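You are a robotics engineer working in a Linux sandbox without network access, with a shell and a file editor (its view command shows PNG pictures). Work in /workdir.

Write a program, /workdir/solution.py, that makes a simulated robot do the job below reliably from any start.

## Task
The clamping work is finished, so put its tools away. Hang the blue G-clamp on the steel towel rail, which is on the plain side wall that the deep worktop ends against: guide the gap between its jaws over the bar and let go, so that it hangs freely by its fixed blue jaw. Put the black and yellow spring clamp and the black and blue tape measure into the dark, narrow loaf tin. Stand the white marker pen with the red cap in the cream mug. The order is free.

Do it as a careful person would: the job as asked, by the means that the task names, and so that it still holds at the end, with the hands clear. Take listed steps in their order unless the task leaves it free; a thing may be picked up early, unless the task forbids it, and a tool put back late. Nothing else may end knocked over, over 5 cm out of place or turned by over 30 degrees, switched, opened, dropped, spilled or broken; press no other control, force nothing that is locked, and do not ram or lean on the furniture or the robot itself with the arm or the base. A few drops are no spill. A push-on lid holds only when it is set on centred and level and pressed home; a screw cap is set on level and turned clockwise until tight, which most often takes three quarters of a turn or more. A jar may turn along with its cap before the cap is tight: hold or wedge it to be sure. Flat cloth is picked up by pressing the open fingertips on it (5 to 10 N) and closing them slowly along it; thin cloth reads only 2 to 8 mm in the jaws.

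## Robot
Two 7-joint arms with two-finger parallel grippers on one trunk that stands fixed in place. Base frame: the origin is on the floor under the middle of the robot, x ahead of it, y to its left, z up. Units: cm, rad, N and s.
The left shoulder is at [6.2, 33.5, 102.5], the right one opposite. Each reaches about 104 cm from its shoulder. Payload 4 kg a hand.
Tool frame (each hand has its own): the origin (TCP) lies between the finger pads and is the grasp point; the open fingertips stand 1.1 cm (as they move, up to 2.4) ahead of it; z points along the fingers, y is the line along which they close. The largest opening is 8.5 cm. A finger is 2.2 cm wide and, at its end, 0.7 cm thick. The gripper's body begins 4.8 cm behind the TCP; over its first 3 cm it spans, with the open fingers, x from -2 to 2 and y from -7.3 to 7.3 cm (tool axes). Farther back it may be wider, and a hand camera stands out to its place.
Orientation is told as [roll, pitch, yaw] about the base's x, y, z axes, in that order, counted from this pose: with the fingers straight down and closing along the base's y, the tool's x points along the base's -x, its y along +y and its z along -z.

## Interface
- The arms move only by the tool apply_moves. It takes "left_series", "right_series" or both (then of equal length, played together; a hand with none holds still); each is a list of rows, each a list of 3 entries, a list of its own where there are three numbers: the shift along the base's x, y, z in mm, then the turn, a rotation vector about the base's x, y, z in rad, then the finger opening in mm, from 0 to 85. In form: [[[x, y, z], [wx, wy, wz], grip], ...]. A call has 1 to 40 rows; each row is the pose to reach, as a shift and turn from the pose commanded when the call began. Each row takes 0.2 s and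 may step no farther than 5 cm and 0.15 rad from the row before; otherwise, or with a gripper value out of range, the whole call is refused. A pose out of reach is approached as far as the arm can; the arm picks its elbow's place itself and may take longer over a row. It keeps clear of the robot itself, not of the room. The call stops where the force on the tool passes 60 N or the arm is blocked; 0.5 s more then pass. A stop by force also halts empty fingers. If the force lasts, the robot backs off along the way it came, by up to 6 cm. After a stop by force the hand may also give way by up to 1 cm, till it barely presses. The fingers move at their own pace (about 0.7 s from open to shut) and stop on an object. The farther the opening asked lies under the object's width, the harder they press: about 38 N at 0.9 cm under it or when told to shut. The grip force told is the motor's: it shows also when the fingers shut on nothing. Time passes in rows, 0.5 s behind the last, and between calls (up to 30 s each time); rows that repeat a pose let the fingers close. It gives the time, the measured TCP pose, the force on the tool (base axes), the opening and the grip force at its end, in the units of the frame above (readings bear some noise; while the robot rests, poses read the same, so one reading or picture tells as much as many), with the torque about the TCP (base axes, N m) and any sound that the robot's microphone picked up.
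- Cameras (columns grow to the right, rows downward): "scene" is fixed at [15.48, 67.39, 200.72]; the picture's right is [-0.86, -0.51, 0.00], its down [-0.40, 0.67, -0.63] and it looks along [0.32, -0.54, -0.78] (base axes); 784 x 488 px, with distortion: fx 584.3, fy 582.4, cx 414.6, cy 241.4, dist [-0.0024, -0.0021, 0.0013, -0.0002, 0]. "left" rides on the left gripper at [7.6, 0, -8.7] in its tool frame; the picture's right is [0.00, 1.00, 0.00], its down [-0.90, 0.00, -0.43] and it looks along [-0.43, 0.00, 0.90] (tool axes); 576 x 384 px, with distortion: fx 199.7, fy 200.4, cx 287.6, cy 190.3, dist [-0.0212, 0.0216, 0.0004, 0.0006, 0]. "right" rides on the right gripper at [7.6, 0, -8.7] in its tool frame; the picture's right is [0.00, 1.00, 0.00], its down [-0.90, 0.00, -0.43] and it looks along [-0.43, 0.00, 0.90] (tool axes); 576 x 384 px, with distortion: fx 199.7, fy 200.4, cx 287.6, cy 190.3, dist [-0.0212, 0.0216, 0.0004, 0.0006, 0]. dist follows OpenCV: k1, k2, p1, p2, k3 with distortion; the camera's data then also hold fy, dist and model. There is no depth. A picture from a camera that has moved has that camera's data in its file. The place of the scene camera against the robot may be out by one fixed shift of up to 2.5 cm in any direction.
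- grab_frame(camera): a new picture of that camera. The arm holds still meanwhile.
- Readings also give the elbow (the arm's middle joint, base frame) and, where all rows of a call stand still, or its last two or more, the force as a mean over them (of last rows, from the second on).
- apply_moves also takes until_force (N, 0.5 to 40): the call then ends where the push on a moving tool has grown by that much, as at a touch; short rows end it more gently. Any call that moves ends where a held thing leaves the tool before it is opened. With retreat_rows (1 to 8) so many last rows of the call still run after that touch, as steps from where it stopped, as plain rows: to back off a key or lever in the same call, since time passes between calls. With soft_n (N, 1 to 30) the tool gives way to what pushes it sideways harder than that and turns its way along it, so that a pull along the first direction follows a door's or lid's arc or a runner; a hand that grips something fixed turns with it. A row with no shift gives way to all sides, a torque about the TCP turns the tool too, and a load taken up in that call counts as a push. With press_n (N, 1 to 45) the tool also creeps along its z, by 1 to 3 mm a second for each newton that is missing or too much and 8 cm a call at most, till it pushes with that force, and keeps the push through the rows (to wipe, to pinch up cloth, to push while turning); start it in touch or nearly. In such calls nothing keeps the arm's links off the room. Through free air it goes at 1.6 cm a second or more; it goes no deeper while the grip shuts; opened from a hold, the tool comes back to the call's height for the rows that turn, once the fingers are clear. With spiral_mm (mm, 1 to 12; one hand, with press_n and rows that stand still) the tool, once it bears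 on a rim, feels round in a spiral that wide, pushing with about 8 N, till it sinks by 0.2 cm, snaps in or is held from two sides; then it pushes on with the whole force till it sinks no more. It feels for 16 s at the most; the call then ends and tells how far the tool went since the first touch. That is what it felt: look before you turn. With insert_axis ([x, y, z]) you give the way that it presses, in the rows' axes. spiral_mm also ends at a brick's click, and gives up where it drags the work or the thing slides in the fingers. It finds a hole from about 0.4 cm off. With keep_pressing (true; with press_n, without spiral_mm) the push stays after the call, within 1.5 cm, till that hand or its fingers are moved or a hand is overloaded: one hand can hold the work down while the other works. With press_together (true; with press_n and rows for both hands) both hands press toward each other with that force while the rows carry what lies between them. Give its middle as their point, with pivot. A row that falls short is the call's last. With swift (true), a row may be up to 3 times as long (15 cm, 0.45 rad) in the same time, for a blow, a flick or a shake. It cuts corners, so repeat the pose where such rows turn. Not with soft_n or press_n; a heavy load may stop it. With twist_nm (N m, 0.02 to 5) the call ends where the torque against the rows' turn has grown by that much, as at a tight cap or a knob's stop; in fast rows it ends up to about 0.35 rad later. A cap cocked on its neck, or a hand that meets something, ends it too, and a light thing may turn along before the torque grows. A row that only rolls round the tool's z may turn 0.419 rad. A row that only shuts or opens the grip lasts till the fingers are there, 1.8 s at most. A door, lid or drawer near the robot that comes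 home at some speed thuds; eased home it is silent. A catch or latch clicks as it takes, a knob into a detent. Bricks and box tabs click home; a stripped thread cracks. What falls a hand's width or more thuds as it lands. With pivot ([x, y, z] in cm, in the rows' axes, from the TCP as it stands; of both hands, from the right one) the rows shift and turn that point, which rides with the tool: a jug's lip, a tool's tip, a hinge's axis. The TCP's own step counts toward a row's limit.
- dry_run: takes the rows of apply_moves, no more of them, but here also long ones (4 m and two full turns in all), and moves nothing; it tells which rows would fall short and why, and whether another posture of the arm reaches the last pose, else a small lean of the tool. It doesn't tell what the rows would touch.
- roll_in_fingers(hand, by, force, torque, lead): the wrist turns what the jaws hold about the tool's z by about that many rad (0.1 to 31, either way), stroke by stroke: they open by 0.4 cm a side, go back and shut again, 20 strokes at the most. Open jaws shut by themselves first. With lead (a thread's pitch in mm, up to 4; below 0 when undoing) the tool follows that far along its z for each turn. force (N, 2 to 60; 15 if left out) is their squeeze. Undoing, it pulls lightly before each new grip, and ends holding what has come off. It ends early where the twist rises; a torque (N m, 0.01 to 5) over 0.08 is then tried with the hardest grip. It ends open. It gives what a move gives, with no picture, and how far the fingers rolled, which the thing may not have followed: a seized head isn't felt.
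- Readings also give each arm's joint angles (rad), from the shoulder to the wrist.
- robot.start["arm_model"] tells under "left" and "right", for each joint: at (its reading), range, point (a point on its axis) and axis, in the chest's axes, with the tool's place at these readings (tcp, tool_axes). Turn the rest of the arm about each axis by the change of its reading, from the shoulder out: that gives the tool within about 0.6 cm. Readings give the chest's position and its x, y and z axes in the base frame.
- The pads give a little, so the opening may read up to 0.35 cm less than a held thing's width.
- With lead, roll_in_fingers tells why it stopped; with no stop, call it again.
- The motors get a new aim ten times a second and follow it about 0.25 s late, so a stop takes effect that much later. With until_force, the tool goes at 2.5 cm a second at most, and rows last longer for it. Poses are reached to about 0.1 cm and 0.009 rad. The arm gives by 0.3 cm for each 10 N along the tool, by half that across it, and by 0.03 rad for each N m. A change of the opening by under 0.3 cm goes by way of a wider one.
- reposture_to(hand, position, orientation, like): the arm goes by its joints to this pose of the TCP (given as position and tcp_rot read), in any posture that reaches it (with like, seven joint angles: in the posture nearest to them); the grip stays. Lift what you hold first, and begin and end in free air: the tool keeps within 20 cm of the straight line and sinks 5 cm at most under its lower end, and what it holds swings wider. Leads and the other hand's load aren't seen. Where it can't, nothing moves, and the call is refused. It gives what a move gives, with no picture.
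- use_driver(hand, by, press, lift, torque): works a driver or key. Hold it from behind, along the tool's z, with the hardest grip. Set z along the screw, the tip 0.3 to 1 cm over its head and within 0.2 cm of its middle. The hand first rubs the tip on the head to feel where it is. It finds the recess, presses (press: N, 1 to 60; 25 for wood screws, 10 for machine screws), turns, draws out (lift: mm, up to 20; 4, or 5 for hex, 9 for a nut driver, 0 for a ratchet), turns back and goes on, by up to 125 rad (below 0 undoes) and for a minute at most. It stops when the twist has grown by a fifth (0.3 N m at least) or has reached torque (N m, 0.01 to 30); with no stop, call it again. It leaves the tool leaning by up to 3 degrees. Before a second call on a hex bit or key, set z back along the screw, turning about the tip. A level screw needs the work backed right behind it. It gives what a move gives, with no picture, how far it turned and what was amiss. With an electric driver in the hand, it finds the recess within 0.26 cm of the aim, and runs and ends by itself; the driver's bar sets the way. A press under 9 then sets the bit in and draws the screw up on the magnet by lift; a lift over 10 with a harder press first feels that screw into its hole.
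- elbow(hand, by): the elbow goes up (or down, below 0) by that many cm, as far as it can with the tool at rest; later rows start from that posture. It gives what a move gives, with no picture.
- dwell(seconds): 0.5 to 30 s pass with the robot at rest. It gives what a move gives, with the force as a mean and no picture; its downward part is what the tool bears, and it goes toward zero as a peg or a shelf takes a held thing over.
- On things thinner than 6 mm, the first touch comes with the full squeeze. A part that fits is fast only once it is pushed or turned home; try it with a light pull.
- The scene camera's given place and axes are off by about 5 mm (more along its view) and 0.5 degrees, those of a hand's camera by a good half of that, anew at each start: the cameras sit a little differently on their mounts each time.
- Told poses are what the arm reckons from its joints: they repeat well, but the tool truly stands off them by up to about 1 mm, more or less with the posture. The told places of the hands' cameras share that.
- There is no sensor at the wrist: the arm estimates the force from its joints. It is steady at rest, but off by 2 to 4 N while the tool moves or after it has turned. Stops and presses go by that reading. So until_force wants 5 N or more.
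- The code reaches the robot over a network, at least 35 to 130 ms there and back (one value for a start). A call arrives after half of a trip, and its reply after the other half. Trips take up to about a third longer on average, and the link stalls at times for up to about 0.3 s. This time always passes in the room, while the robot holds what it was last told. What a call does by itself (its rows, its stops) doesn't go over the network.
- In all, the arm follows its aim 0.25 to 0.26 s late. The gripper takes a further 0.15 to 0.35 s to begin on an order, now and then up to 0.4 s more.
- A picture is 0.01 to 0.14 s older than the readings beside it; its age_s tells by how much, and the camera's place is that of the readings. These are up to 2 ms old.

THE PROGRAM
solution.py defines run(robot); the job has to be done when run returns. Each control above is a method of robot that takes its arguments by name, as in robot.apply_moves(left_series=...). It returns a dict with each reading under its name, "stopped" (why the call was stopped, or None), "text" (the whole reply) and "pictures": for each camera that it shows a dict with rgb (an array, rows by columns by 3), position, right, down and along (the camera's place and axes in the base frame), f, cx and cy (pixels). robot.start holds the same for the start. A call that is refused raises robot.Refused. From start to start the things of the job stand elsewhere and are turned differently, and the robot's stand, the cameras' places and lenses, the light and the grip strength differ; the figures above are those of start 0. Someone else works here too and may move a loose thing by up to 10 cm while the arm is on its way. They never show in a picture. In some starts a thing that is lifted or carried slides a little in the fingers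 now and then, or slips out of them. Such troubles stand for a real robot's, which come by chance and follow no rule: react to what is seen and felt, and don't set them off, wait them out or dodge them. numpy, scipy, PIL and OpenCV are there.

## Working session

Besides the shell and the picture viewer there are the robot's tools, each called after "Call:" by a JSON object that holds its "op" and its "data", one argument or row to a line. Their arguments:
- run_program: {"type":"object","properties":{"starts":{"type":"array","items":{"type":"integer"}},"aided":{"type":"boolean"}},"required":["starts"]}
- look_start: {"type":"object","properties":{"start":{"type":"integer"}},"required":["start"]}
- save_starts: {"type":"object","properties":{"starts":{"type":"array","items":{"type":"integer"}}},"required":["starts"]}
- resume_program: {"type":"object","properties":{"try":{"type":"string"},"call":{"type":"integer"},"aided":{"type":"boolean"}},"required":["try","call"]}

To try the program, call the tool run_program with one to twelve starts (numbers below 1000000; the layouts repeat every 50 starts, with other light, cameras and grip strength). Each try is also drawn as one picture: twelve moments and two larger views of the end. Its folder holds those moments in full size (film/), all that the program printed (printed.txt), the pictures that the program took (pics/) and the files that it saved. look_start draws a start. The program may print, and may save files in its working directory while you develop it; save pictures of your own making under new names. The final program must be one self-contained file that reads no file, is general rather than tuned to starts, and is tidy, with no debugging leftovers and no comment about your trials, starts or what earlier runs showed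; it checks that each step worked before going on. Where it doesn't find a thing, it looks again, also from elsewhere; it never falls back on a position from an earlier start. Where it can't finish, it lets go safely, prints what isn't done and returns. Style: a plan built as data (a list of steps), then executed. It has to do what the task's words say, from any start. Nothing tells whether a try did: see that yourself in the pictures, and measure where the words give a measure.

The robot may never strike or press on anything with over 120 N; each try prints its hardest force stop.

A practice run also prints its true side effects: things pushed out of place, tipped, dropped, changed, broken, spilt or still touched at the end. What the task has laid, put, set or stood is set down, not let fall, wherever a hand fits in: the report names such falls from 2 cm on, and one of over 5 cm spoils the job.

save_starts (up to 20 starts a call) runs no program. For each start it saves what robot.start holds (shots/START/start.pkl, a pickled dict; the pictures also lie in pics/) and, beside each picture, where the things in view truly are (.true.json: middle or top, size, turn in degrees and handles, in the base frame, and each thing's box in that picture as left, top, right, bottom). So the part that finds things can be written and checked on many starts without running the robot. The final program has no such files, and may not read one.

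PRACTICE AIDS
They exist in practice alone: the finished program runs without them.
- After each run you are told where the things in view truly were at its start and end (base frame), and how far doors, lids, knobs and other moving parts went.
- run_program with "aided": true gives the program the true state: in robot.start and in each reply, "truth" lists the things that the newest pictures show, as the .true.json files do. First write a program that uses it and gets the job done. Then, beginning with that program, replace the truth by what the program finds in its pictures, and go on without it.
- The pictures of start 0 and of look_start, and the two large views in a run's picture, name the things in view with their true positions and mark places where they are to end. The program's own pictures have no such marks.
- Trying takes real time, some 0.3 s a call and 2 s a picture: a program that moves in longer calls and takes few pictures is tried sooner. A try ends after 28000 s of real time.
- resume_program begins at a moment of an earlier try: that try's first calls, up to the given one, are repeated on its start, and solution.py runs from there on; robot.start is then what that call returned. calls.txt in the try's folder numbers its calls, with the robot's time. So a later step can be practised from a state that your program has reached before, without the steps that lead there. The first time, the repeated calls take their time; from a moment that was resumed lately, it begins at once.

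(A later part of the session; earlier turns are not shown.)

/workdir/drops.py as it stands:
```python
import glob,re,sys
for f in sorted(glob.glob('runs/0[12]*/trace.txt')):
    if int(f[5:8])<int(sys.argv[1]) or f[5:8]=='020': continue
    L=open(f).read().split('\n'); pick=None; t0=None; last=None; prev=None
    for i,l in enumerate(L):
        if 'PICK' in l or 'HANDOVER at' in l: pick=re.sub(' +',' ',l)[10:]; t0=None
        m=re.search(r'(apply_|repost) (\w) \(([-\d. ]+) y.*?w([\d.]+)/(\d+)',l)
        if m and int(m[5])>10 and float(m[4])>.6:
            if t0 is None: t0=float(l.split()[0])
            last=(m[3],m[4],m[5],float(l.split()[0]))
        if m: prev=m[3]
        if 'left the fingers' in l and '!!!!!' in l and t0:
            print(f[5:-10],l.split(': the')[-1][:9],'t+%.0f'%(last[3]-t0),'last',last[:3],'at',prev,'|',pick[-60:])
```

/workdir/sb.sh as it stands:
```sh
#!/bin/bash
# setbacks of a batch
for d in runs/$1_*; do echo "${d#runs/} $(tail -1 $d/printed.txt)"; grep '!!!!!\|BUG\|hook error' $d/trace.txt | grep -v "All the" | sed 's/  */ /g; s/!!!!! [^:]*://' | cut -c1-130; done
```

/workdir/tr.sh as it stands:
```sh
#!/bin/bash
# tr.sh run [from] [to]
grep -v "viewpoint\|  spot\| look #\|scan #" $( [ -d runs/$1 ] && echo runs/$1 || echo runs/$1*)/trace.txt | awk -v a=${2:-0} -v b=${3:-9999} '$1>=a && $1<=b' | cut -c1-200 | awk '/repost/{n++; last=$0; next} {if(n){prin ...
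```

Call:
{"op": "run_program", "data": {
  "starts": [34,35,36,37,38,39,74,52,57,81,69,53],
  "aided": true
}}

```text
start 34: the program ran to its end; ended at 430 s after 188 calls; force stops 0; side effects: none; picture: runs/023_start34/film.png
truly, at the start (base frame, cm): spring clamp middle [64.9, 33.8, 91.2], turned -160.0 degrees; loaf tin middle [55.8, 55.9, 93.5], turned -45.0 degrees; tape measure middle [26.0, 66.3, 93.3], turned 22.0 degrees; marker pen middle [24.8, 81.7, 90.9], turned -6.0 degrees; mug top [38.6, 72.7, 90.7], turned 134.0 degrees; g clamp middle [80.9, 20.5, 91.3], turned 123.0 degrees; towel rail top [72.5, -37.1, 110.7], turned -45.0 degrees; mug middle [37.3, 74.0, 94.7], turned 134.0 degrees; 13 amp fuse middle [52.2, 71.7, 90.3], turned 35.0 degrees
truly, at the end (base frame, cm): spring clamp middle [53.1, 56.3, 91.6], turned 134.0 degrees; loaf tin middle [55.8, 55.9, 93.5], turned -45.0 degrees; tape measure middle [62.0, 49.5, 93.7], turned 45.0 degrees; marker pen middle [40.1, 72.3, 97.3], turned -5.0 degrees; mug top [38.6, 72.7, 90.7], turned 134.0 degrees; g clamp middle [73.0, -37.3, 103.2], turned -75.0 degrees; towel rail top [72.5, -37.1, 110.7], turned -45.0 degrees
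truly, parts that move: spare battery release button turns from 0 (shut) to 14 (open) degrees: -0 at the start, -0 to -0 on the way, -0 at the end; meter dial turns from 0 (shut) to 165 (open) degrees: 0 at the start, 0 to 0 on the way, 0 at the end; spray bottle trigger turns from 0 (shut) to 20 (open) degrees: -0 at the start, -0 to -0 on the way, -0 at the end; top tool drawer slides from 0 (shut) to 420 (open) mm: 0 at the start, 0 to 0 on the way, 0 at the end; second tool drawer slides from 0 (shut) to 420 (open) mm: 0 at the start, 0 to 0 on the way, 0 at the end
hang the G-clamp on the towel rail: the left hand ended 1.3 cm and 0.02 rad off its aim
All the tools are put away.
sim time 430 pictures 46

start 35: the program ran to its end; ended at 416 s after 195 calls; force stops 0; side effects: none; picture: runs/023_start35/film.png
truly, at the start (base frame, cm): spring clamp middle [51.5, 44.2, 91.2], turned -45.0 degrees; loaf tin middle [52.3, 59.4, 93.5], turned -45.0 degrees; tape measure middle [38.7, 56.5, 93.3], turned -173.0 degrees; marker pen middle [22.0, 80.0, 90.9], turned 19.0 degrees; mug top [28.4, 70.5, 90.7], turned -43.0 degrees; g clamp middle [72.3, 28.1, 91.3], turned 145.0 degrees; towel rail top [68.9, -33.6, 110.7], turned -45.0 degrees; mug middle [29.7, 69.3, 94.7], turned -43.0 degrees
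truly, at the end (base frame, cm): spring clamp middle [51.8, 62.5, 91.7], turned -52.0 degrees; loaf tin middle [52.3, 59.5, 93.5], turned -45.0 degrees; tape measure middle [58.1, 54.4, 94.9], turned 132.0 degrees; marker pen middle [28.7, 71.0, 97.4], turned -3.0 degrees; mug top [28.4, 70.5, 90.7], turned -43.0 degrees; g clamp middle [73.7, -29.4, 103.2], turned -62.0 degrees; towel rail top [68.9, -33.6, 110.7], turned -45.0 degrees; mug middle [29.7, 69.3, 94.7], turned -43.0 degrees; 13 amp fuse middle [48.7, 75.3, 90.3], turned 35.0 degrees; flat bit middle [67.1, 59.7, 90.3], turned -5.0 degrees
truly, parts that move: spare battery release button turns from 0 (shut) to 14 (open) degrees: -0 at the start, -0 to -0 on the way, -0 at the end; top tool drawer slides from 0 (shut) to 420 (open) mm: 0 at the start, 0 to 0 on the way, 0 at the end; meter dial turns from 0 (shut) to 165 (open) degrees: 0 at the start, 0 to 0 on the way, 0 at the end
hang the G-clamp on the towel rail: the G-clamp is no longer where it was
take the hands clear: the left hand ended 1.5 cm and 0.04 rad off its aim
take the hands clear: the left hand ended 1.5 cm and 0.04 rad off its aim
take the hands clear: the left hand ended 1.5 cm and 0.04 rad off its aim
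take the hands clear: the left hand ended 1.5 cm and 0.04 rad off its aim
take the hands clear: the left hand ended 1.5 cm and 0.04 rad off its aim
take the hands clear: the left hand ended 1.5 cm and 0.04 rad off its aim
take the hands clear: the left hand ended 1.5 cm and 0.04 rad off its aim
take the hands clear: the left hand ended 1.5 cm and 0.04 rad off its aim
take the hands clear: the left hand ended 1.5 cm and 0.04 rad off its aim
take the hands clear: the left hand ended 1.5 cm and 0.04 rad off its aim
take the hands clear: the left hand ended 1.5 cm and 0.04 rad off its aim
take the hands clear: the left hand ended 1.5 cm and 0.04 rad off its aim
take the hands clear: the left hand ended 1.5 cm and 0.04 rad off its aim
take the hands clear: the left hand ended 1.5 cm and 0.04 rad off its aim
take the hands clear: the left hand ended 1.5 cm and 0.04 rad off its aim
Not done: take the hands clear
sim time 416 pictures 43

start 36: the program ran to its end; ended at 585 s after 243 calls; force stops 0; side effects: spring clamp on the floor; g clamp on the floor; picture: runs/023_start36/film.png
truly, at the start (base frame, cm): spring clamp middle [55.0, 26.6, 91.2], turned -45.0 degrees; loaf tin middle [55.9, 41.7, 93.5], turned -45.0 degrees; tape measure middle [42.8, 38.2, 93.3], turned -176.0 degrees; marker pen middle [29.1, 48.6, 90.9], turned -52.0 degrees; mug top [35.7, 60.2, 90.7], turned -179.0 degrees; g clamp middle [75.7, 8.3, 91.3], turned 52.0 degrees; towel rail top [72.5, -51.3, 110.7], turned -45.0 degrees; mug middle [33.9, 60.2, 94.7], turned -179.0 degrees; 13 amp fuse middle [52.2, 57.6, 90.3], turned 35.0 degrees
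truly, at the end (base frame, cm): spring clamp middle [30.2, -7.8, 3.8], turned 7.0 degrees; loaf tin middle [55.9, 41.7, 93.5], turned -45.0 degrees; tape measure middle [52.4, 44.8, 93.7], turned -134.0 degrees; marker pen middle [37.0, 59.4, 97.1], turned -21.0 degrees; g clamp middle [82.8, -39.3, 0.9], turned 29.0 degrees; towel rail top [72.5, -51.3, 110.7], turned -45.0 degrees
truly, parts that move: spare battery release button turns from 0 (shut) to 14 (open) degrees: -0 at the start, -0 to -0 on the way, -0 at the end; top tool drawer slides from 0 (shut) to 420 (open) mm: 0 at the start, 0 to 0 on the way, 0 at the end; meter dial turns from 0 (shut) to 165 (open) degrees: 0 at the start, 0 to 0 on the way, 0 at the end
hang the G-clamp on the towel rail: the G-clamp left the fingers
hang the G-clamp on the towel rail: the G-clamp was not found
put the spring clamp into the loaf tin: the spring clamp left the fingers
put the spring clamp into the loaf tin: the spring clamp was not found
stand the marker pen in the mug: the marker pen is no longer where it was
stand the marker pen in the mug: the marker pen is no longer where it was
hang the G-clamp on the towel rail: the G-clamp was not found
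put the spring clamp into the loaf tin: no grasp of the spring clamp leads to the loaf tin
put the spring clamp into the loaf tin: the spring clamp was not found
hang the G-clamp on the towel rail: the G-clamp was not found
put the spring clamp into the loaf tin: the spring clamp was not found
Not done: hang the G-clamp on the towel rail; put the spring clamp into the loaf tin
sim time 585 pictures 71

start 37: the program ran to its end; ended at 351 s after 163 calls; force stops 0; side effects: none; picture: runs/023_start37/film.png
truly, at the start (base frame, cm): spring clamp middle [62.1, 19.5, 91.2], turned -45.0 degrees; loaf tin middle [62.9, 34.6, 93.5], turned -45.0 degrees; tape measure middle [52.0, 29.4, 93.3], turned 166.0 degrees; marker pen middle [41.3, 36.3, 90.9], turned 88.0 degrees; mug top [31.9, 58.3, 90.7], turned 102.0 degrees; g clamp middle [82.3, 5.7, 91.3], turned 111.0 degrees; towel rail top [79.5, -58.3, 110.7], turned -45.0 degrees; mug middle [31.5, 60.1, 94.7], turned 102.0 degrees; 13 amp fuse middle [59.3, 50.5, 90.3], turned 35.0 degrees
truly, at the end (base frame, cm): spring clamp middle [65.7, 34.5, 91.5], turned -46.0 degrees; loaf tin middle [62.9, 34.6, 93.5], turned -45.0 degrees; tape measure middle [67.9, 30.8, 96.1], turned 135.0 degrees; marker pen middle [31.8, 58.3, 97.4], turned 125.0 degrees; mug top [31.9, 58.3, 90.7], turned 102.0 degrees; g clamp middle [80.0, -58.6, 103.2], turned -47.0 degrees; towel rail top [79.5, -58.3, 110.7], turned -45.0 degrees; mug middle [31.5, 60.1, 94.7], turned 102.0 degrees
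truly, parts that move: spare battery release button turns from 0 (shut) to 14 (open) degrees: -0 at the start, -0 to -0 on the way, -0 at the end; top tool drawer slides from 0 (shut) to 420 (open) mm: 0 at the start, 0 to 0 on the way, 0 at the end; second tool drawer slides from 0 (shut) to 420 (open) mm: 0 at the start, 0 to 0 on the way, 0 at the end; meter dial turns from 0 (shut) to 165 (open) degrees: 0 at the start, 0 to 0 on the way, 0 at the end
All the tools are put away.
sim time 351 pictures 40

start 38: the program ran to its end; ended at 487 s after 209 calls; force stops 0; side effects: none; picture: runs/023_start38/film.png
truly, at the start (base frame, cm): spring clamp middle [44.4, 44.2, 91.2], turned -45.0 degrees; loaf tin middle [45.3, 59.4, 93.5], turned -45.0 degrees; tape measure middle [18.8, 63.5, 93.3], turned -101.0 degrees; marker pen middle [6.4, 82.0, 90.9], turned 126.0 degrees; mug top [26.3, 75.5, 90.7], turned 138.0 degrees; g clamp middle [66.3, 25.3, 91.3], turned -70.0 degrees; towel rail top [61.9, -33.6, 110.7], turned -45.0 degrees
truly, at the end (base frame, cm): spring clamp middle [41.4, 59.7, 91.6], turned 140.0 degrees; loaf tin middle [45.1, 59.6, 93.5], turned -45.0 degrees; tape measure middle [51.2, 54.2, 93.7], turned -135.0 degrees; marker pen middle [25.5, 75.4, 97.4], turned 18.0 degrees; g clamp middle [54.6, -41.6, 103.2], turned -25.0 degrees; towel rail top [61.9, -33.6, 110.7], turned -45.0 degrees
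truly, parts that move: spare battery release button turns from 0 (shut) to 14 (open) degrees: -0 at the start, -0 to -0 on the way, -0 at the end; meter dial turns from 0 (shut) to 165 (open) degrees: 0 at the start, 0 to 0 on the way, 0 at the end; top tool drawer slides from 0 (shut) to 420 (open) mm: 0 at the start, 0 to 0 on the way, 0 at the end; second tool drawer slides from 0 (shut) to 420 (open) mm: 0 at the start, 0 to 0 on the way, 0 at the end
stand the marker pen in the mug: the fingers shut to 0.0 cm where the marker pen should be 1.8 cm wide
All the tools are put away.
sim time 487 pictures 46

start 39: the program ran to its end; ended at 445 s after 203 calls; force stops 0; side effects: none; picture: runs/023_start39/film.png
truly, at the start (base frame, cm): spring clamp middle [49.6, 45.0, 91.2], turned -39.0 degrees; loaf tin middle [52.3, 59.4, 93.5], turned -45.0 degrees; tape measure middle [39.6, 52.7, 93.3], turned 45.0 degrees; marker pen middle [26.8, 69.3, 90.9], turned -57.0 degrees; mug top [34.7, 76.6, 90.7], turned -34.0 degrees; g clamp middle [75.0, 24.4, 91.3], turned -11.0 degrees; towel rail top [69.0, -33.6, 110.7], turned -45.0 degrees; mug middle [36.2, 75.6, 94.7], turned -34.0 degrees
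truly, at the end (base frame, cm): spring clamp middle [56.1, 59.4, 91.6], turned -43.0 degrees; loaf tin middle [52.3, 59.4, 93.5], turned -45.0 degrees; tape measure middle [47.4, 63.6, 93.7], turned 47.0 degrees; marker pen middle [34.3, 76.6, 97.4], turned 3.0 degrees; mug top [34.7, 76.6, 90.7], turned -34.0 degrees; g clamp middle [66.1, -37.4, 103.2], turned -64.0 degrees; towel rail top [69.0, -33.6, 110.7], turned -45.0 degrees
truly, parts that move: spare battery release button turns from 0 (shut) to 14 (open) degrees: -0 at the start, -0 to -0 on the way, -0 at the end; spray bottle trigger turns from 0 (shut) to 20 (open) degrees: -0 at the start, -0 to -0 on the way, -0 at the end; top tool drawer slides from 0 (shut) to 420 (open) mm: 0 at the start, 0 to 0 on the way, 0 at the end; meter dial turns from 0 (shut) to 165 (open) degrees: 0 at the start, 0 to 0 on the way, 0 at the end
All the tools are put away.
sim time 445 pictures 43

start 74: the program ran to its end; ended at 470 s after 218 calls; force stops 0; side effects: none; picture: runs/023_start74/film.png
truly, at the start (base frame, cm): spring clamp middle [51.5, 44.2, 91.2], turned -45.0 degrees; loaf tin middle [52.3, 59.4, 93.5], turned -45.0 degrees; tape measure middle [28.3, 63.0, 93.3], turned 18.0 degrees; marker pen middle [19.7, 76.2, 90.9], turned 117.0 degrees; g clamp middle [72.7, 31.0, 91.3], turned 3.0 degrees; towel rail top [69.0, -33.6, 110.7], turned -45.0 degrees; mug middle [36.4, 73.4, 94.7], turned 68.0 degrees; 13 amp fuse middle [48.7, 75.3, 90.3], turned 35.0 degrees
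truly, at the end (base frame, cm): spring clamp middle [48.9, 60.5, 91.6], turned 132.0 degrees; loaf tin middle [52.2, 59.5, 93.5], turned -45.0 degrees; tape measure middle [58.4, 53.1, 93.7], turned 45.0 degrees; marker pen middle [37.4, 71.4, 97.2], turned -15.0 degrees; mug top [35.8, 71.7, 90.7], turned 68.0 degrees; g clamp middle [66.2, -37.1, 103.2], turned -30.0 degrees; towel rail top [69.0, -33.6, 110.7], turned -45.0 degrees
truly, parts that move: meter dial turns from 0 (shut) to 165 (open) degrees: 0 at the start, 0 to 0 on the way, 0 at the end; top tool drawer slides from 0 (shut) to 420 (open) mm: 0 at the start, 0 to 0 on the way, 0 at the end; driver chuck turns from 0 (shut) to 360 (open) degrees: -0 at the start, -0 to -0 on the way, -0 at the end
hang the G-clamp on the towel rail: the G-clamp is no longer where it was
hang the G-clamp on the towel rail: the left hand has no way to the towel rail any more
hang the G-clamp on the towel rail: the left hand has no way to the towel rail any more
All the tools are put away.
sim time 470 pictures 51

start 52: the program ran to its end; ended at 464 s after 179 calls; force stops 0; side effects: none; picture: runs/023_start52/film.png
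truly, at the start (base frame, cm): spring clamp middle [77.7, -0.1, 91.2], turned -90.0 degrees; loaf tin middle [89.0, 10.0, 93.5], turned -90.0 degrees; tape measure middle [76.0, 17.3, 93.3], turned 46.0 degrees; marker pen middle [76.3, 46.8, 90.9], turned -120.0 degrees; mug top [87.0, 50.4, 90.7], turned -7.0 degrees; g clamp middle [83.9, -27.1, 91.3], turned -123.0 degrees; towel rail top [35.0, -67.5, 110.7], turned -90.0 degrees
truly, at the end (base frame, cm): spring clamp middle [89.7, 12.9, 91.7], turned 84.0 degrees; loaf tin middle [89.1, 10.3, 93.5], turned -91.0 degrees; tape measure middle [87.4, 17.0, 95.0], turned 0.0 degrees; marker pen middle [86.5, 50.6, 97.4], turned -26.0 degrees; g clamp middle [18.7, -67.9, 103.2], turned 52.0 degrees; towel rail top [35.0, -67.5, 110.7], turned -90.0 degrees
truly, parts that move: spare battery release button turns from 0 (shut) to 14 (open) degrees: -0 at the start, -0 to -0 on the way, -0 at the end; top tool drawer slides from 0 (shut) to 420 (open) mm: 0 at the start, 0 to 0 on the way, 0 at the end; second tool drawer slides from 0 (shut) to 420 (open) mm: 0 at the start, 0 to 0 on the way, 0 at the end; meter dial turns from 0 (shut) to 165 (open) degrees: 0 at the start, 0 to 0 on the way, 0 at the end
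hang the G-clamp on the towel rail: no free way was found for the right arm
put the tape measure into the loaf tin: the left hand met something 2.8 cm before its aim
All the tools are put away.
sim time 464 pictures 44

start 57: the program ran to its end; ended at 551 s after 228 calls; force stops 0; side effects: none; picture: runs/023_start57/film.png
truly, at the start (base frame, cm): spring clamp middle [38.3, 41.1, 91.2], turned 152.0 degrees; loaf tin middle [41.7, 55.9, 93.5], turned -45.0 degrees; tape measure middle [26.9, 52.3, 93.3], turned -26.0 degrees; marker pen middle [19.4, 64.8, 90.9], turned 76.0 degrees; mug top [8.1, 79.9, 90.7], turned -40.0 degrees; g clamp middle [60.7, 27.2, 91.3], turned -121.0 degrees; towel rail top [58.3, -37.1, 110.7], turned -45.0 degrees; flat bit middle [56.5, 56.1, 90.3], turned -5.0 degrees; 13 amp fuse middle [38.1, 71.7, 90.3], turned 35.0 degrees; scorched heating element middle [52.8, 71.9, 91.4], turned -75.0 degrees
truly, at the end (base frame, cm): spring clamp middle [41.7, 59.3, 91.7], turned -42.0 degrees; loaf tin middle [41.9, 55.4, 93.5], turned -46.0 degrees; tape measure middle [47.3, 50.1, 94.9], turned -52.0 degrees; marker pen middle [6.6, 81.2, 97.4], turned 133.0 degrees; mug top [8.1, 79.9, 90.7], turned -40.0 degrees; g clamp middle [55.1, -41.2, 103.2], turned -47.0 degrees; towel rail top [58.3, -37.1, 110.7], turned -45.0 degrees
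truly, parts that move: spare battery release button turns from 0 (shut) to 14 (open) degrees: -0 at the start, -0 to -0 on the way, -0 at the end; spray bottle trigger turns from 0 (shut) to 20 (open) degrees: -0 at the start, -0 to -0 on the way, -0 at the end; top tool drawer slides from 0 (shut) to 420 (open) mm: 0 at the start, 0 to 0 on the way, 0 at the end; second tool drawer slides from 0 (shut) to 420 (open) mm: 0 at the start, 0 to 0 on the way, 0 at the end; meter dial turns from 0 (shut) to 165 (open) degrees: 0 at the start, 0 to 0 on the way, 0 at the end
hang the G-clamp on the towel rail: the G-clamp is no longer where it was
put the tape measure into the loaf tin: the tape measure left the fingers
put the tape measure into the loaf tin: no free way was found for the left arm
All the tools are put away.
sim time 551 pictures 57

start 81: the program ran to its end; ended at 360 s after 158 calls; force stops 0; side effects: none; picture: runs/023_start81/film.png
truly, at the start (base frame, cm): spring clamp middle [62.1, 19.5, 91.2], turned -45.0 degrees; loaf tin middle [62.9, 34.6, 93.5], turned -45.0 degrees; tape measure middle [45.6, 28.3, 93.3], turned 132.0 degrees; marker pen middle [41.2, 40.4, 90.9], turned -54.0 degrees; mug top [35.6, 58.8, 90.7], turned 64.0 degrees; g clamp middle [84.3, 2.4, 91.3], turned 171.0 degrees; towel rail top [79.5, -58.3, 110.7], turned -45.0 degrees; mug middle [36.4, 60.4, 94.7], turned 64.0 degrees; 13 amp fuse middle [59.3, 50.5, 90.3], turned 35.0 degrees
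truly, at the end (base frame, cm): spring clamp middle [66.0, 34.5, 91.6], turned -44.0 degrees; loaf tin middle [62.9, 34.6, 93.5], turned -45.0 degrees; tape measure middle [58.4, 39.3, 93.7], turned 138.0 degrees; marker pen middle [35.5, 58.9, 97.4], turned -34.0 degrees; mug top [35.6, 58.8, 90.7], turned 64.0 degrees; g clamp middle [80.0, -59.0, 103.3], turned 145.0 degrees; towel rail top [79.5, -58.3, 110.7], turned -45.0 degrees
truly, parts that move: spare battery release button turns from 0 (shut) to 14 (open) degrees: -0 at the start, -0 to -0 on the way, -0 at the end; meter dial turns from 0 (shut) to 165 (open) degrees: 0 at the start, 0 to 0 on the way, 0 at the end; top tool drawer slides from 0 (shut) to 420 (open) mm: 0 at the start, 0 to 0 on the way, 0 at the end; second tool drawer slides from 0 (shut) to 420 (open) mm: 0 at the start, 0 to 0 on the way, 0 at the end
All the tools are put away.
sim time 360 pictures 40

start 69: the program ran to its end; ended at 506 s after 191 calls; force stops 0; side effects: none; picture: runs/023_start69/film.png
truly, at the start (base frame, cm): spring clamp middle [57.7, 9.8, 91.2], turned -90.0 degrees; loaf tin middle [69.0, 20.0, 93.5], turned -90.0 degrees; tape measure middle [57.8, 27.4, 93.3], turned -86.0 degrees; marker pen middle [63.5, 44.7, 90.9], turned -57.0 degrees; mug top [60.4, 63.3, 90.7], turned -36.0 degrees; g clamp middle [63.0, -13.6, 91.3], turned -2.0 degrees; towel rail top [15.0, -57.5, 110.7], turned -90.0 degrees
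truly, at the end (base frame, cm): spring clamp middle [67.3, 23.2, 91.6], turned 89.0 degrees; loaf tin middle [69.1, 20.2, 93.5], turned -90.0 degrees; tape measure middle [70.0, 11.7, 93.7], turned -179.0 degrees; marker pen middle [60.2, 63.2, 97.4], turned -25.0 degrees; mug top [60.4, 63.3, 90.7], turned -36.0 degrees; g clamp middle [9.0, -58.0, 103.2], turned -96.0 degrees; towel rail top [15.0, -57.5, 110.7], turned -90.0 degrees
truly, parts that move: spare battery release button turns from 0 (shut) to 14 (open) degrees: -0 at the start, -0 to -0 on the way, -0 at the end; spray bottle trigger turns from 0 (shut) to 20 (open) degrees: -0 at the start, -0 to -0 on the way, -0 at the end; top tool drawer slides from 0 (shut) to 420 (open) mm: 0 at the start, 0 to 0 on the way, 0 at the end; meter dial turns from 0 (shut) to 165 (open) degrees: 0 at the start, 0 to 0 on the way, 0 at the end
hang the G-clamp on the towel rail: no free way was found for the right arm
All the tools are put away.
sim time 506 pictures 44

start 53: the program ran to its end; ended at 447 s after 193 calls; force stops 0; side effects: none; picture: runs/023_start53/film.png
truly, at the start (base frame, cm): spring clamp middle [62.7, 14.9, 91.2], turned -90.0 degrees; loaf tin middle [74.0, 25.0, 93.5], turned -90.0 degrees; tape measure middle [61.8, 36.1, 93.3], turned -5.0 degrees; marker pen middle [61.5, 62.0, 90.9], turned 122.0 degrees; mug top [58.9, 44.9, 90.7], turned 84.0 degrees; g clamp middle [66.5, -15.5, 91.3], turned 81.0 degrees; towel rail top [20.0, -52.5, 110.7], turned -90.0 degrees; mug middle [59.1, 46.7, 94.7], turned 84.0 degrees
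truly, at the end (base frame, cm): spring clamp middle [76.5, 28.0, 91.6], turned -87.0 degrees; loaf tin middle [74.1, 25.0, 93.5], turned -91.0 degrees; tape measure middle [73.4, 18.6, 93.7], turned -12.0 degrees; marker pen middle [59.1, 45.6, 97.4], turned 84.0 degrees; g clamp middle [20.9, -53.0, 103.2], turned -86.0 degrees; towel rail top [20.0, -52.5, 110.7], turned -90.0 degrees
truly, parts that move: spare battery release button turns from 0 (shut) to 14 (open) degrees: -0 at the start, -0 to -0 on the way, -0 at the end; top tool drawer slides from 0 (shut) to 420 (open) mm: 0 at the start, 0 to 0 on the way, 0 at the end; spray bottle trigger turns from 0 (shut) to 20 (open) degrees: -0 at the start, -0 to -0 on the way, -0 at the end; meter dial turns from 0 (shut) to 165 (open) degrees: 0 at the start, 0 to 0 on the way, 0 at the end
hang the G-clamp on the towel rail: the G-clamp is no longer where it was
put the tape measure into the loaf tin: the left hand met something 2.7 cm before its aim
All the tools are put away.
sim time 447 pictures 49
```

```bash
cd /workdir && ./sb.sh 023 | uniq -c -f2 | cut -c1-160; ./tr.sh 023_start36 60 330
```

```text
      1 023_start34 sim time 430 pictures 46
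      1  153.7 64  the left hand ended 1.3 cm and 0.02 rad off its aim
      1 023_start35 sim time 416 pictures 43
      1  93.7 29  the G-clamp is no longer where it was
     15  404.3 82  the left hand ended 1.5 cm and 0.04 rad off its aim
      1  415.5 83  take the hands clear
      1 023_start36 sim time 585 pictures 71
      1  117.1 39  the G-clamp left the fingers
      1  170.5 58  the G-clamp was not found
      1  211.0 65  the spring clamp left the fingers
      1  260.1 94  the spring clamp was not found
      2  341.6 111  the marker pen is no longer where it was
      1  486.2 148  the G-clamp was not found
      1  486.2 148  no grasp of the spring clamp leads to the loaf tin
      1  486.2 151  the spring clamp was not found
      1  568.7 188  the G-clamp was not found
      1  568.7 191  the spring clamp was not found
      1  585.3 191  hang the G-clamp on the towel rail; put the spring clamp into the loaf tin
      1 023_start37 sim time 351 pictures 40
      1 023_start38 sim time 487 pictures 46
      1  383.9 106  the fingers shut to 0.0 cm where the marker pen should be 1.8 cm wide
      1 023_start39 sim time 445 pictures 43
      1 023_start52 sim time 464 pictures 44
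      1  90.7 48  no free way was found for the right arm
      1  337.1 107  the left hand met something 2.8 cm before its aim
      1 023_start53 sim time 447 pictures 49
      1  118.4 104  the G-clamp is no longer where it was
      1  318.0 137  the left hand met something 2.7 cm before its aim
      1 023_start57 sim time 551 pictures 57
      1  131.2 113  the G-clamp is no longer where it was
      1  373.2 157  the tape measure left the fingers
      1  389.1 204  no free way was found for the left arm
      1 023_start69 sim time 506 pictures 44
      1  176.4 157  no free way was found for the right arm
      1 023_start74 sim time 470 pictures 51
      1  87.2 27  the G-clamp is no longer where it was
      2  126.5 37  the left hand has no way to the towel rail any more
      1 023_start81 sim time 360 pictures 40
 68.4 29 repost l (49.7 22.5 110.6 y8) w8.50/0 F [ 3. -0. 1.] x4
 68.4 31 ===== True
 68.4 31 ===== hang the G-clamp on the towel rail
 68.4 36 PICK G-clamp right c5.9 lean24 w7.7 at[ 0.6 1. -0.5] z[ 0.41 0. -0.91] y[ 0. -1. 0.]
 87.7 36 repost r (74.8 8.8 103.8 y55) w8.50/0 F [-4. -1. 3.] x5
 93.1 37 mv r (73.3 6.9 96.4 y54) w8.50/0 F [-1. -2. 0.] 
 93.1 37 confirm #10r G-clamp True
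 96.6 37 mv r (74.6 8.4 91.8 y53) w8.50/0 F [0. 0. 1.] 
 98.4 37 mv r (74.6 8.4 91.9 y53) w7.63/21 F [0. 1. 2.] 
 100.2 37 mv r (74.5 8.4 94.7 y54) w7.63/22 F [ 1. 0. -5.] 
 102.2 37 mv r (74.6 8.4 103.8 y56) w7.63/21 F [ 1. 1. -7.] 
 102.2 38 fit_load #11r d0.00 at[ 0.6 1. -0.5] z[ 0.41 0. -0.91] y[ 0. -1. 0.]
 102.2 38 PLACE towel rail right c4.1 lean93 w7.6 (62.8 -60.5 103.4 y32)
 102.2 38 HANDOVER None
 111.8 39 repost r (64.5 -1.1 126.2 y169) w7.48/22 F [ 5. 0. -9.] x3
 117.1 39 mv r (70.4 -30.4 118.6 y155) w1.99/0 F [ 5. -0. -6.] 
 117.1 39 !!!!! hang the G-clamp on the towel rail: the G-clamp left the fingers
 120.6 40 mv r (70.4 -30.4 118.7 y155) w8.47/0 F [ 5. -1. -6.] 
 170.5 58 repost l (78.3 48.4 118.3 y28) w8.50/0 F [3. 1. 0.] x13
 170.5 58 !!!!! hang the G-clamp on the towel rail: the G-clamp was not found
 170.5 58 ===== False
 170.5 58 ===== set down what is held
 170.5 58 ===== True
 170.5 58 ===== put the spring clamp into the loaf tin
 170.5 63 PICK spring clamp left c3.8 lean24 w1.5 at[-2.2 -2.7 0.1] z[ 0.4 0.09 -0.91] y[-0.22 0.97 0. ]
 194.6 64 repost l (49.6 25.3 104.8 y148) w8.50/0 F [ 1. -1. 1.] x6
 197.2 65 mv l (49.6 25.3 104.8 y148) w3.55/0 F [ 0. -1. 0.] 
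 201.0 65 mv l (47.7 25.7 97.3 y148) w3.55/0 F [ 0. -1. 1.] 
 201.0 65 confirm #22l spring clamp True
 204.4 65 mv l (49.5 24.7 92.8 y148) w3.55/0 F [-1. 0. 0.] 
 205.9 65 mv l (49.5 24.7 92.8 y148) w1.63/21 F [-1. 1. -1.] 
 207.7 65 mv l (49.4 24.6 95.8 y148) w1.63/22 F [ 0. 1. -3.] 
 211.0 65 mv l (49.5 24.7 104.7 y149) w1.99/0 F [-2. 1. -3.] 
 211.0 65 !!!!! put the spring clamp into the loaf tin: the spring clamp left the fingers
 212.7 65 mv l (49.5 24.7 104.7 y148) w8.50/0 F [-1. 1. -2.] 
 217.7 66 repost l (55.4 37.5 111.9 y84) w8.50/0 F [1. 0. 0.] x2
 217.7 67 at_home #23l spring clamp False None (26.6 42.3 90.9 y-165) m0.25 v0.99 o0.05
 221.2 68 repost l (50.5 35.8 111.4 y102) w8.50/0 F [0. 2. 1.] x1
 221.2 69 at_home #24l spring clamp False None (63.7 50.8 91.7 y-98) m0.00 v0.66 o-0.12
 260.1 92 repost l (66.8 39.0 118.9 y45) w8.50/0 F [ 1. 2. -1.] x6
 260.1 94 !!!!! put the spring clamp into the loaf tin: the spring clamp was not found
 260.1 94 ===== False
 260.1 94 ===== set down what is held
 260.1 94 ===== True
 260.1 94 ===== put the tape measure into the loaf tin
 260.1 100 PICK tape measure left c1.8 lean6 w3.5 at[ 0. 0. -0.1] z[ 0. 0. -1.] y[-0. 1. 0.]
 271.0 100 repost l (42.4 38.3 106.7 y2) w8.50/0 F [2. 1. 1.] x1
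 273.5 102 mv l (42.4 38.3 106.7 y2) w5.52/0 F [2. 2. 1.] 
 276.9 102 mv l (42.8 37.8 99.7 y5) w5.52/0 F [-1. -1. -1.] 
 276.9 102 confirm #32l tape measure True
 280.3 102 mv l (42.6 38.3 94.7 y5) w5.52/0 F [ 1. -1. 1.] 
 281.9 102 mv l (42.7 38.2 94.8 y5) w3.19/21 F [ 2. -1. 2.] 
 283.6 102 mv l (42.7 38.3 97.8 y5) w3.19/21 F [ 1. -1. -4.] 
 285.4 102 mv l (42.7 38.3 106.7 y5) w3.19/21 F [ 0. 1. -2.] 
 285.4 102 fit_load #33l d1.39 at[ 0.2 -0. -0.8] z[-0.16 -0. -0.99] y[-0. 1. 0.]
 285.4 105 PLACE loaf tin left c1.2 lean9 w3.2 (52.1 44.6 93.6 y-134)
 298.3 105 repost r (66.1 14.1 114.2 y7) w8.47/0 F [2. 4. 3.] x5
 298.3 106 fit_load #34l #35r d1.30 at[-0.3 0. -0.3] z[-0.03 -0. -1. ] y[-0. 1. -0.]
 298.3 106 confirm #34l #35r loaf tin True
 298.3 107 PLACE loaf tin left c0.2 lean1 w3.2 (52.1 44.6 93.6 y-134)
 301.4 107 mv l (52.2 44.7 106.8 y45) w3.19/22 F [ 1. -0. -3.] 
 303.6 107 mv l (52.3 44.7 102.8 y45) w3.19/21 F [-1. 0. -1.] 
 305.5 107 mv l (52.3 44.8 99.2 y45) w3.19/21 F [ 0. -0. -1.] 
 312.5 107 mv l (52.3 44.7 95.1 y45) w3.19/21 F [ 1. 1. -5.] 
 312.5 108 confirm #36l #37r loaf tin True
 314.2 108 mv l (52.3 44.7 95.1 y45) w5.28/0 F [ 1. 1. -2.] 
 317.2 108 mv l (52.1 44.6 111.8 y45) w5.24/0 F [ 1. -1. -3.] 
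 318.7 108 mv l (52.1 44.6 111.8 y45) w8.50/0 F [ 1. -0. -3.] 
 321.3 108 repost l (51.3 40.4 112.6 y27) w8.50/0 F [ 0. 1. -4.] x1
 321.3 109 at_home #38l tape measure True (52.1 44.8 93.7 y-133) (52.9 45.0 93.7 y-6) m0.53 v0.62 o0.08
 321.3 109 ===== True
 321.3 109 ===== stand the marker pen in the mug
 321.3 110 PICK marker pen left c1.4 lean36 w1.8 at[5. 0. 0.6] z[-0.59 -0. -0.81] y[ 0. -1. -0.]
```

View /workdir/runs/023_start36/film.png

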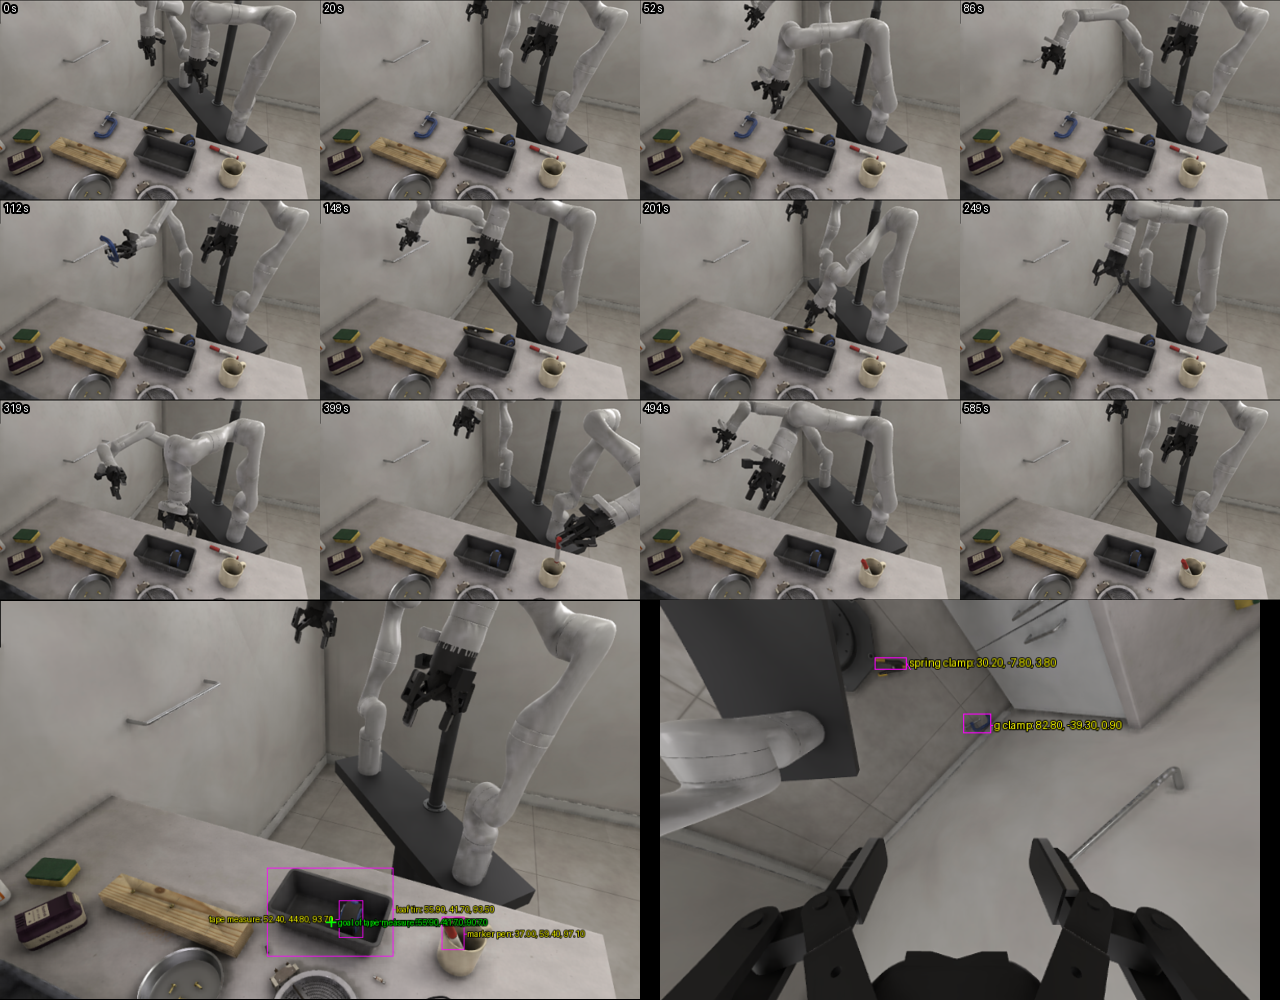

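```bash
cd /workdir && awk '$1>=96 && $1<=122' runs/023_start36/trace.txt | cut -c1-170; awk '$1>=200 && $1<=213' runs/023_start36/trace.txt | cut -c1-170; sed -n 1,200p runs/023_start36/calls.txt | awk 'NR>=38 && NR<=52' | cut -c1-260; python drops.py 12 | tail -50
```

```text
  96.6  37    apply_ r (74.6 8.4 91.8 y53) w8.50/0 F [0. 0. 1.]  
  98.4  37    apply_ r (74.6 8.4 91.9 y53) w7.63/21 F [0. 1. 2.]  
 100.2  37    apply_ r (74.5 8.4 94.7 y54) w7.63/22 F [ 1.  0. -5.]  
 102.2  37    apply_ r (74.6 8.4 103.8 y56) w7.63/21 F [ 1.  1. -7.]  
 102.2  37 look #11r [ 75.  10. 115.]
 102.2  38    fit_load #11r d0.00 at[ 0.6  1.  -0.5] z[ 0.41  0.   -0.91] y[ 0. -1.  0.]
 102.2  38 PLACE towel rail right c4.1 lean93 w7.6 (62.8 -60.5 103.4 y32)
 102.2  38 HANDOVER None
 105.4  39    repost r (83.0 12.0 116.3 y47) w7.63/21 F [ 3.  2. -7.]  
 108.4  39    repost r (82.2 0.5 121.2 y44) w7.63/22 F [ 4.  2. -9.]  
 111.8  39    repost r (64.5 -1.1 126.2 y169) w7.48/22 F [ 5.  0. -9.]  
 117.1  39    apply_ r (70.4 -30.4 118.6 y155) w1.99/0 F [ 5. -0. -6.]  
 117.1  39 !!!!! hang the G-clamp on the towel rail: the G-clamp left the fingers
 117.1  39 look #12s [ 75.  88. 163.]
 117.1  40    scan #12s mu(35.5 60.2 90.0 y-179) ta(42.7 38.1 93.3 y-175) lo(55.9 41.9 90.0 y135) ma(29.2 48.7 90.9 y-52) sp(53.6 25.2 91.2 y-43)
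 120.6  40    apply_ r (70.4 -30.4 118.7 y155) w8.47/0 F [ 5. -1. -6.]  
 120.6  40    viewpoint left left c2.6 lean42 w8.5
 120.6  41    viewpoint right right c2.3 lean21 w8.5
 201.0  65    apply_ l (47.7 25.7 97.3 y148) w3.55/0 F [ 0. -1.  1.]  
 201.0  65 look #22l [ 39.  31. 102.]
 201.0  65    spot #22l spring clamp (53.6 24.8 91.2 y-43) m0.85 v0.93 o0.61 d0.25
 201.0  65    confirm #22l spring clamp True
 204.4  65    apply_ l (49.5 24.7 92.8 y148) w3.55/0 F [-1.  0.  0.]  
 205.9  65    apply_ l (49.5 24.7 92.8 y148) w1.63/21 F [-1.  1. -1.]  
 207.7  65    apply_ l (49.4 24.6 95.8 y148) w1.63/22 F [ 0.  1. -3.]  
 211.0  65    apply_ l (49.5 24.7 104.7 y149) w1.99/0 F [-2.  1. -3.]  
 211.0  65 !!!!! put the spring clamp into the loaf tin: the spring clamp left the fingers
 212.7  65    apply_ l (49.5 24.7 104.7 y148) w8.50/0 F [-1.  1. -2.]  
 212.7  65    viewpoint left left c1.9 lean22 w8.5
 212.7  65    viewpoint right right c6.0 lean53 w8.5
38 102.2 s apply_moves
39 102.3 s grab_frame
40 105.4 s reposture_to
41 108.4 s reposture_to
42 111.8 s reposture_to
43 114.4 s reposture_to
44 115.8 s dwell
45 117.1 s apply_moves
46 117.1 s grab_frame
47 120.6 s apply_moves
48 125.0 s reposture_to
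49 128.6 s reposture_to
50 131.2 s reposture_to
51 131.2 s grab_frame
52 136.3 s reposture_to
018_start16  tape mea t+2 last ('58.7 29.7 97.6', '3.20', '33') at 58.7 29.7 97.6 | lean12 w3.5 at[ 0.2 0. -0.1] z[ 0.21 0. -0.98] y[ 0. -1. 0.]
018_start23  G-clamp  t+0 last ('63.5 -31.4 91.6', '7.60', '26') at 63.5 -31.5 94.6 | c11.5 lean0 w7.7 at[ 0.4 1. -0.9] z[ 0. 0. -1.] y[-0. 1. 0.]
018_start7  spring c t+39 last ('73.2 10.7 134.9', '1.24', '24') at 73.2 10.7 134.9 | VER at[-2. 2.7 -0.1] z[ 0.57 -0.13 -0.81] y[-0.22 -0.97 0. ]
018_start7  spring c t+2 last ('68.5 33.5 95.5', '1.73', '25') at 68.5 33.5 95.5 | w1.5 at[-2.1 -2.7 0.1] z[ 0.2 0.05 -0.98] y[ 0.22 -0.97 0. ]
019_start17  G-clamp  t+0 last ('87.3 -6.2 92.5', '2.21', '28') at 87.3 -6.2 92.5 | ean44 w2.3 at[-3.6 0.5 0.5] z[ 0. -0.59 -0.81] y[-1. -0. 0.]
019_start17  marker p t+0 last ('47.4 45.0 92.9', '2.05', '29') at 47.4 45.0 92.9 | lean13 w1.8 at[ 4.5 -0. 0.5] z[ 0.21 0. -0.98] y[ 0. -1. 0.]
019_start2  G-clamp  t+2 last ('84.4 -28.1 94.8', '7.60', '20') at 84.4 -28.1 94.8 | lean36 w7.7 at[-0.4 1. -0.3] z[-0.59 -0. -0.81] y[-0. 1. 0.]
019_start2  G-clamp  t+0 last ('78.0 -18.0 92.3', '7.63', '21') at 78.0 -18.0 92.3 | lean13 w7.7 at[-0.3 1. 0.2] z[-0.21 -0. 0.98] y[-0. -1. -0.]
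019_start2  G-clamp  t+0 last ('78.3 -18.5 92.2', '7.63', '21') at 78.3 -18.5 92.2 | .8 lean13 w7.7 at[0.3 1. 0.2] z[-0.21 -0. 0.98] y[-0. 1. 0.]
019_start2  G-clamp  t+40 last ('78.2 2.4 122.6', '7.52', '21') at 71.4 -13.2 120.6 | HANDOVER at[ 0.4 1. -1.9] z[ 0. 0. -1.] y[-0. 1. 0.]
019_start3  spring c t+0 last ('57.7 17.9 92.7', '1.60', '24') at 57.7 17.9 92.7 | w1.5 at[-2.2 -2.7 0.1] z[ 0.4 0.09 -0.91] y[ 0.22 -0.97 0. ]
019_start31  tape mea t+2 last ('45.7 28.5 97.7', '3.20', '39') at 45.7 28.5 97.7 | t c1.7 lean0 w3.5 at[ 0. 0. -0.1] z[ 0. 0. -1.] y[-0. 1. 0.]
019_start31  marker p t+10 last ('44.3 34.5 110.4', '1.64', '39') at 44.3 34.5 110.4 | 3.9 lean18 w1.8 at[ 4.6 -0. 0.8] z[ 0. 0. -1.] y[ 0. -1. 0.]
019_start4  G-clamp  t+0 last ('59.6 -34.0 92.7', '2.38', '43') at 59.6 -34.0 92.7 |  lean35 w2.3 at[-3.6 0.3 0.4] z[ 0. -0.41 -0.91] y[1. 0. 0.]
021_start10  spring c t+0 last ('56.4 24.5 92.9', '1.60', '24') at 56.4 24.4 95.9 | 4 w1.5 at[-2.2 2.7 0.3] z[ 0.4 -0.09 -0.91] y[0.22 0.97 0. ]
021_start10  marker p t+2 last ('25.7 69.3 95.8', '1.99', '24') at 25.6 69.5 104.0 | lean12 w1.8 at[4.7 0. 0.3] z[-0.21 -0. -0.98] y[ 0. -1. -0.]
021_start19  spring c t+2 last ('52.8 12.6 95.8', '1.65', '44') at 52.9 12.5 104.4 | w1.5 at[-2.2 -2.7 0.1] z[ 0.4 0.09 -0.91] y[ 0.22 -0.97 0. ]
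021_start21  G-clamp  t+2 last ('68.8 -36.3 94.4', '7.59', '28') at 68.9 -36.3 103.9 |  c5.5 lean0 w7.7 at[ 0.4 1. -0.9] z[ 0. 0. -1.] y[-0. 1. 0.]
021_start26  G-clamp  t+15 last ('68.0 22.7 115.4', '7.53', '32') at 65.0 24.4 104.7 |  lean24 w7.7 at[ 0. 1. -0.5] z[ 0.41 0. -0.91] y[ 0. -1. 0.]
021_start26  tape mea t+2 last ('37.2 49.0 97.7', '3.21', '34') at 37.3 49.0 106.7 |  lean12 w3.5 at[ 0.2 0. -0.1] z[ 0.21 0. -0.98] y[-0. 1. 0.]
021_start26  G-clamp  t+0 last ('67.8 25.3 91.6', '7.64', '35') at 67.9 25.4 94.5 |  c9.7 lean0 w7.7 at[ 0.4 1. -0.9] z[ 0. 0. -1.] y[-0. 1. 0.]
022_start21  spring c t+0 last ('62.8 -8.2 93.1', '1.68', '29') at 62.8 -8.2 95.7 | an12 w1.5 at[-2.1 2.7 0.2] z[ 0. -0. -1.] y[-0.22 -0.97 0. ]
022_start24  G-clamp  t+0 last ('68.6 40.9 91.7', '7.60', '20') at 68.6 40.8 94.7 | lean12 w7.7 at[ 0.6 1. -0.7] z[ 0.21 0. -0.98] y[ 0. -1. 0.]
022_start24  marker p t+0 last ('17.6 80.6 92.7', '1.99', '19') at 17.7 80.6 95.5 | lean12 w1.8 at[4.7 0. 0.3] z[-0.21 -0. -0.98] y[ 0. -1. -0.]
022_start24  G-clamp  t+76 last ('73.9 47.8 113.2', '1.32', '19') at 77.8 45.4 118.5 |  c8.7 lean21 w2.2 at[1.1 3.7 0.3] z[ 0. 0. -1.] y[-0. 1. 0.]
022_start32  marker p t+2 last ('66.3 30.6 95.7', '2.00', '42') at 66.2 30.6 104.7 | 0 lean12 w1.8 at[4.7 0. 0.3] z[-0.21 -0. -0.98] y[-0. 1. 0.]
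023_start36  G-clamp  t+13 last ('64.5 -1.1 126.2', '7.48', '22') at 70.4 -30.4 118.6 | lean24 w7.7 at[ 0.6 1. -0.5] z[ 0.41 0. -0.91] y[ 0. -1. 0.]
023_start36  spring c t+2 last ('49.4 24.6 95.8', '1.63', '22') at 49.5 24.7 104.7 |  w1.5 at[-2.2 -2.7 0.1] z[ 0.4 0.09 -0.91] y[-0.22 0.97 0. ]
023_start57  tape mea t+2 last ('26.7 52.5 97.7', '3.20', '34') at 26.7 52.5 105.3 | lean12 w3.5 at[ 0.2 0. -0.1] z[ 0.21 0. -0.98] y[ 0. -1. 0.]
```

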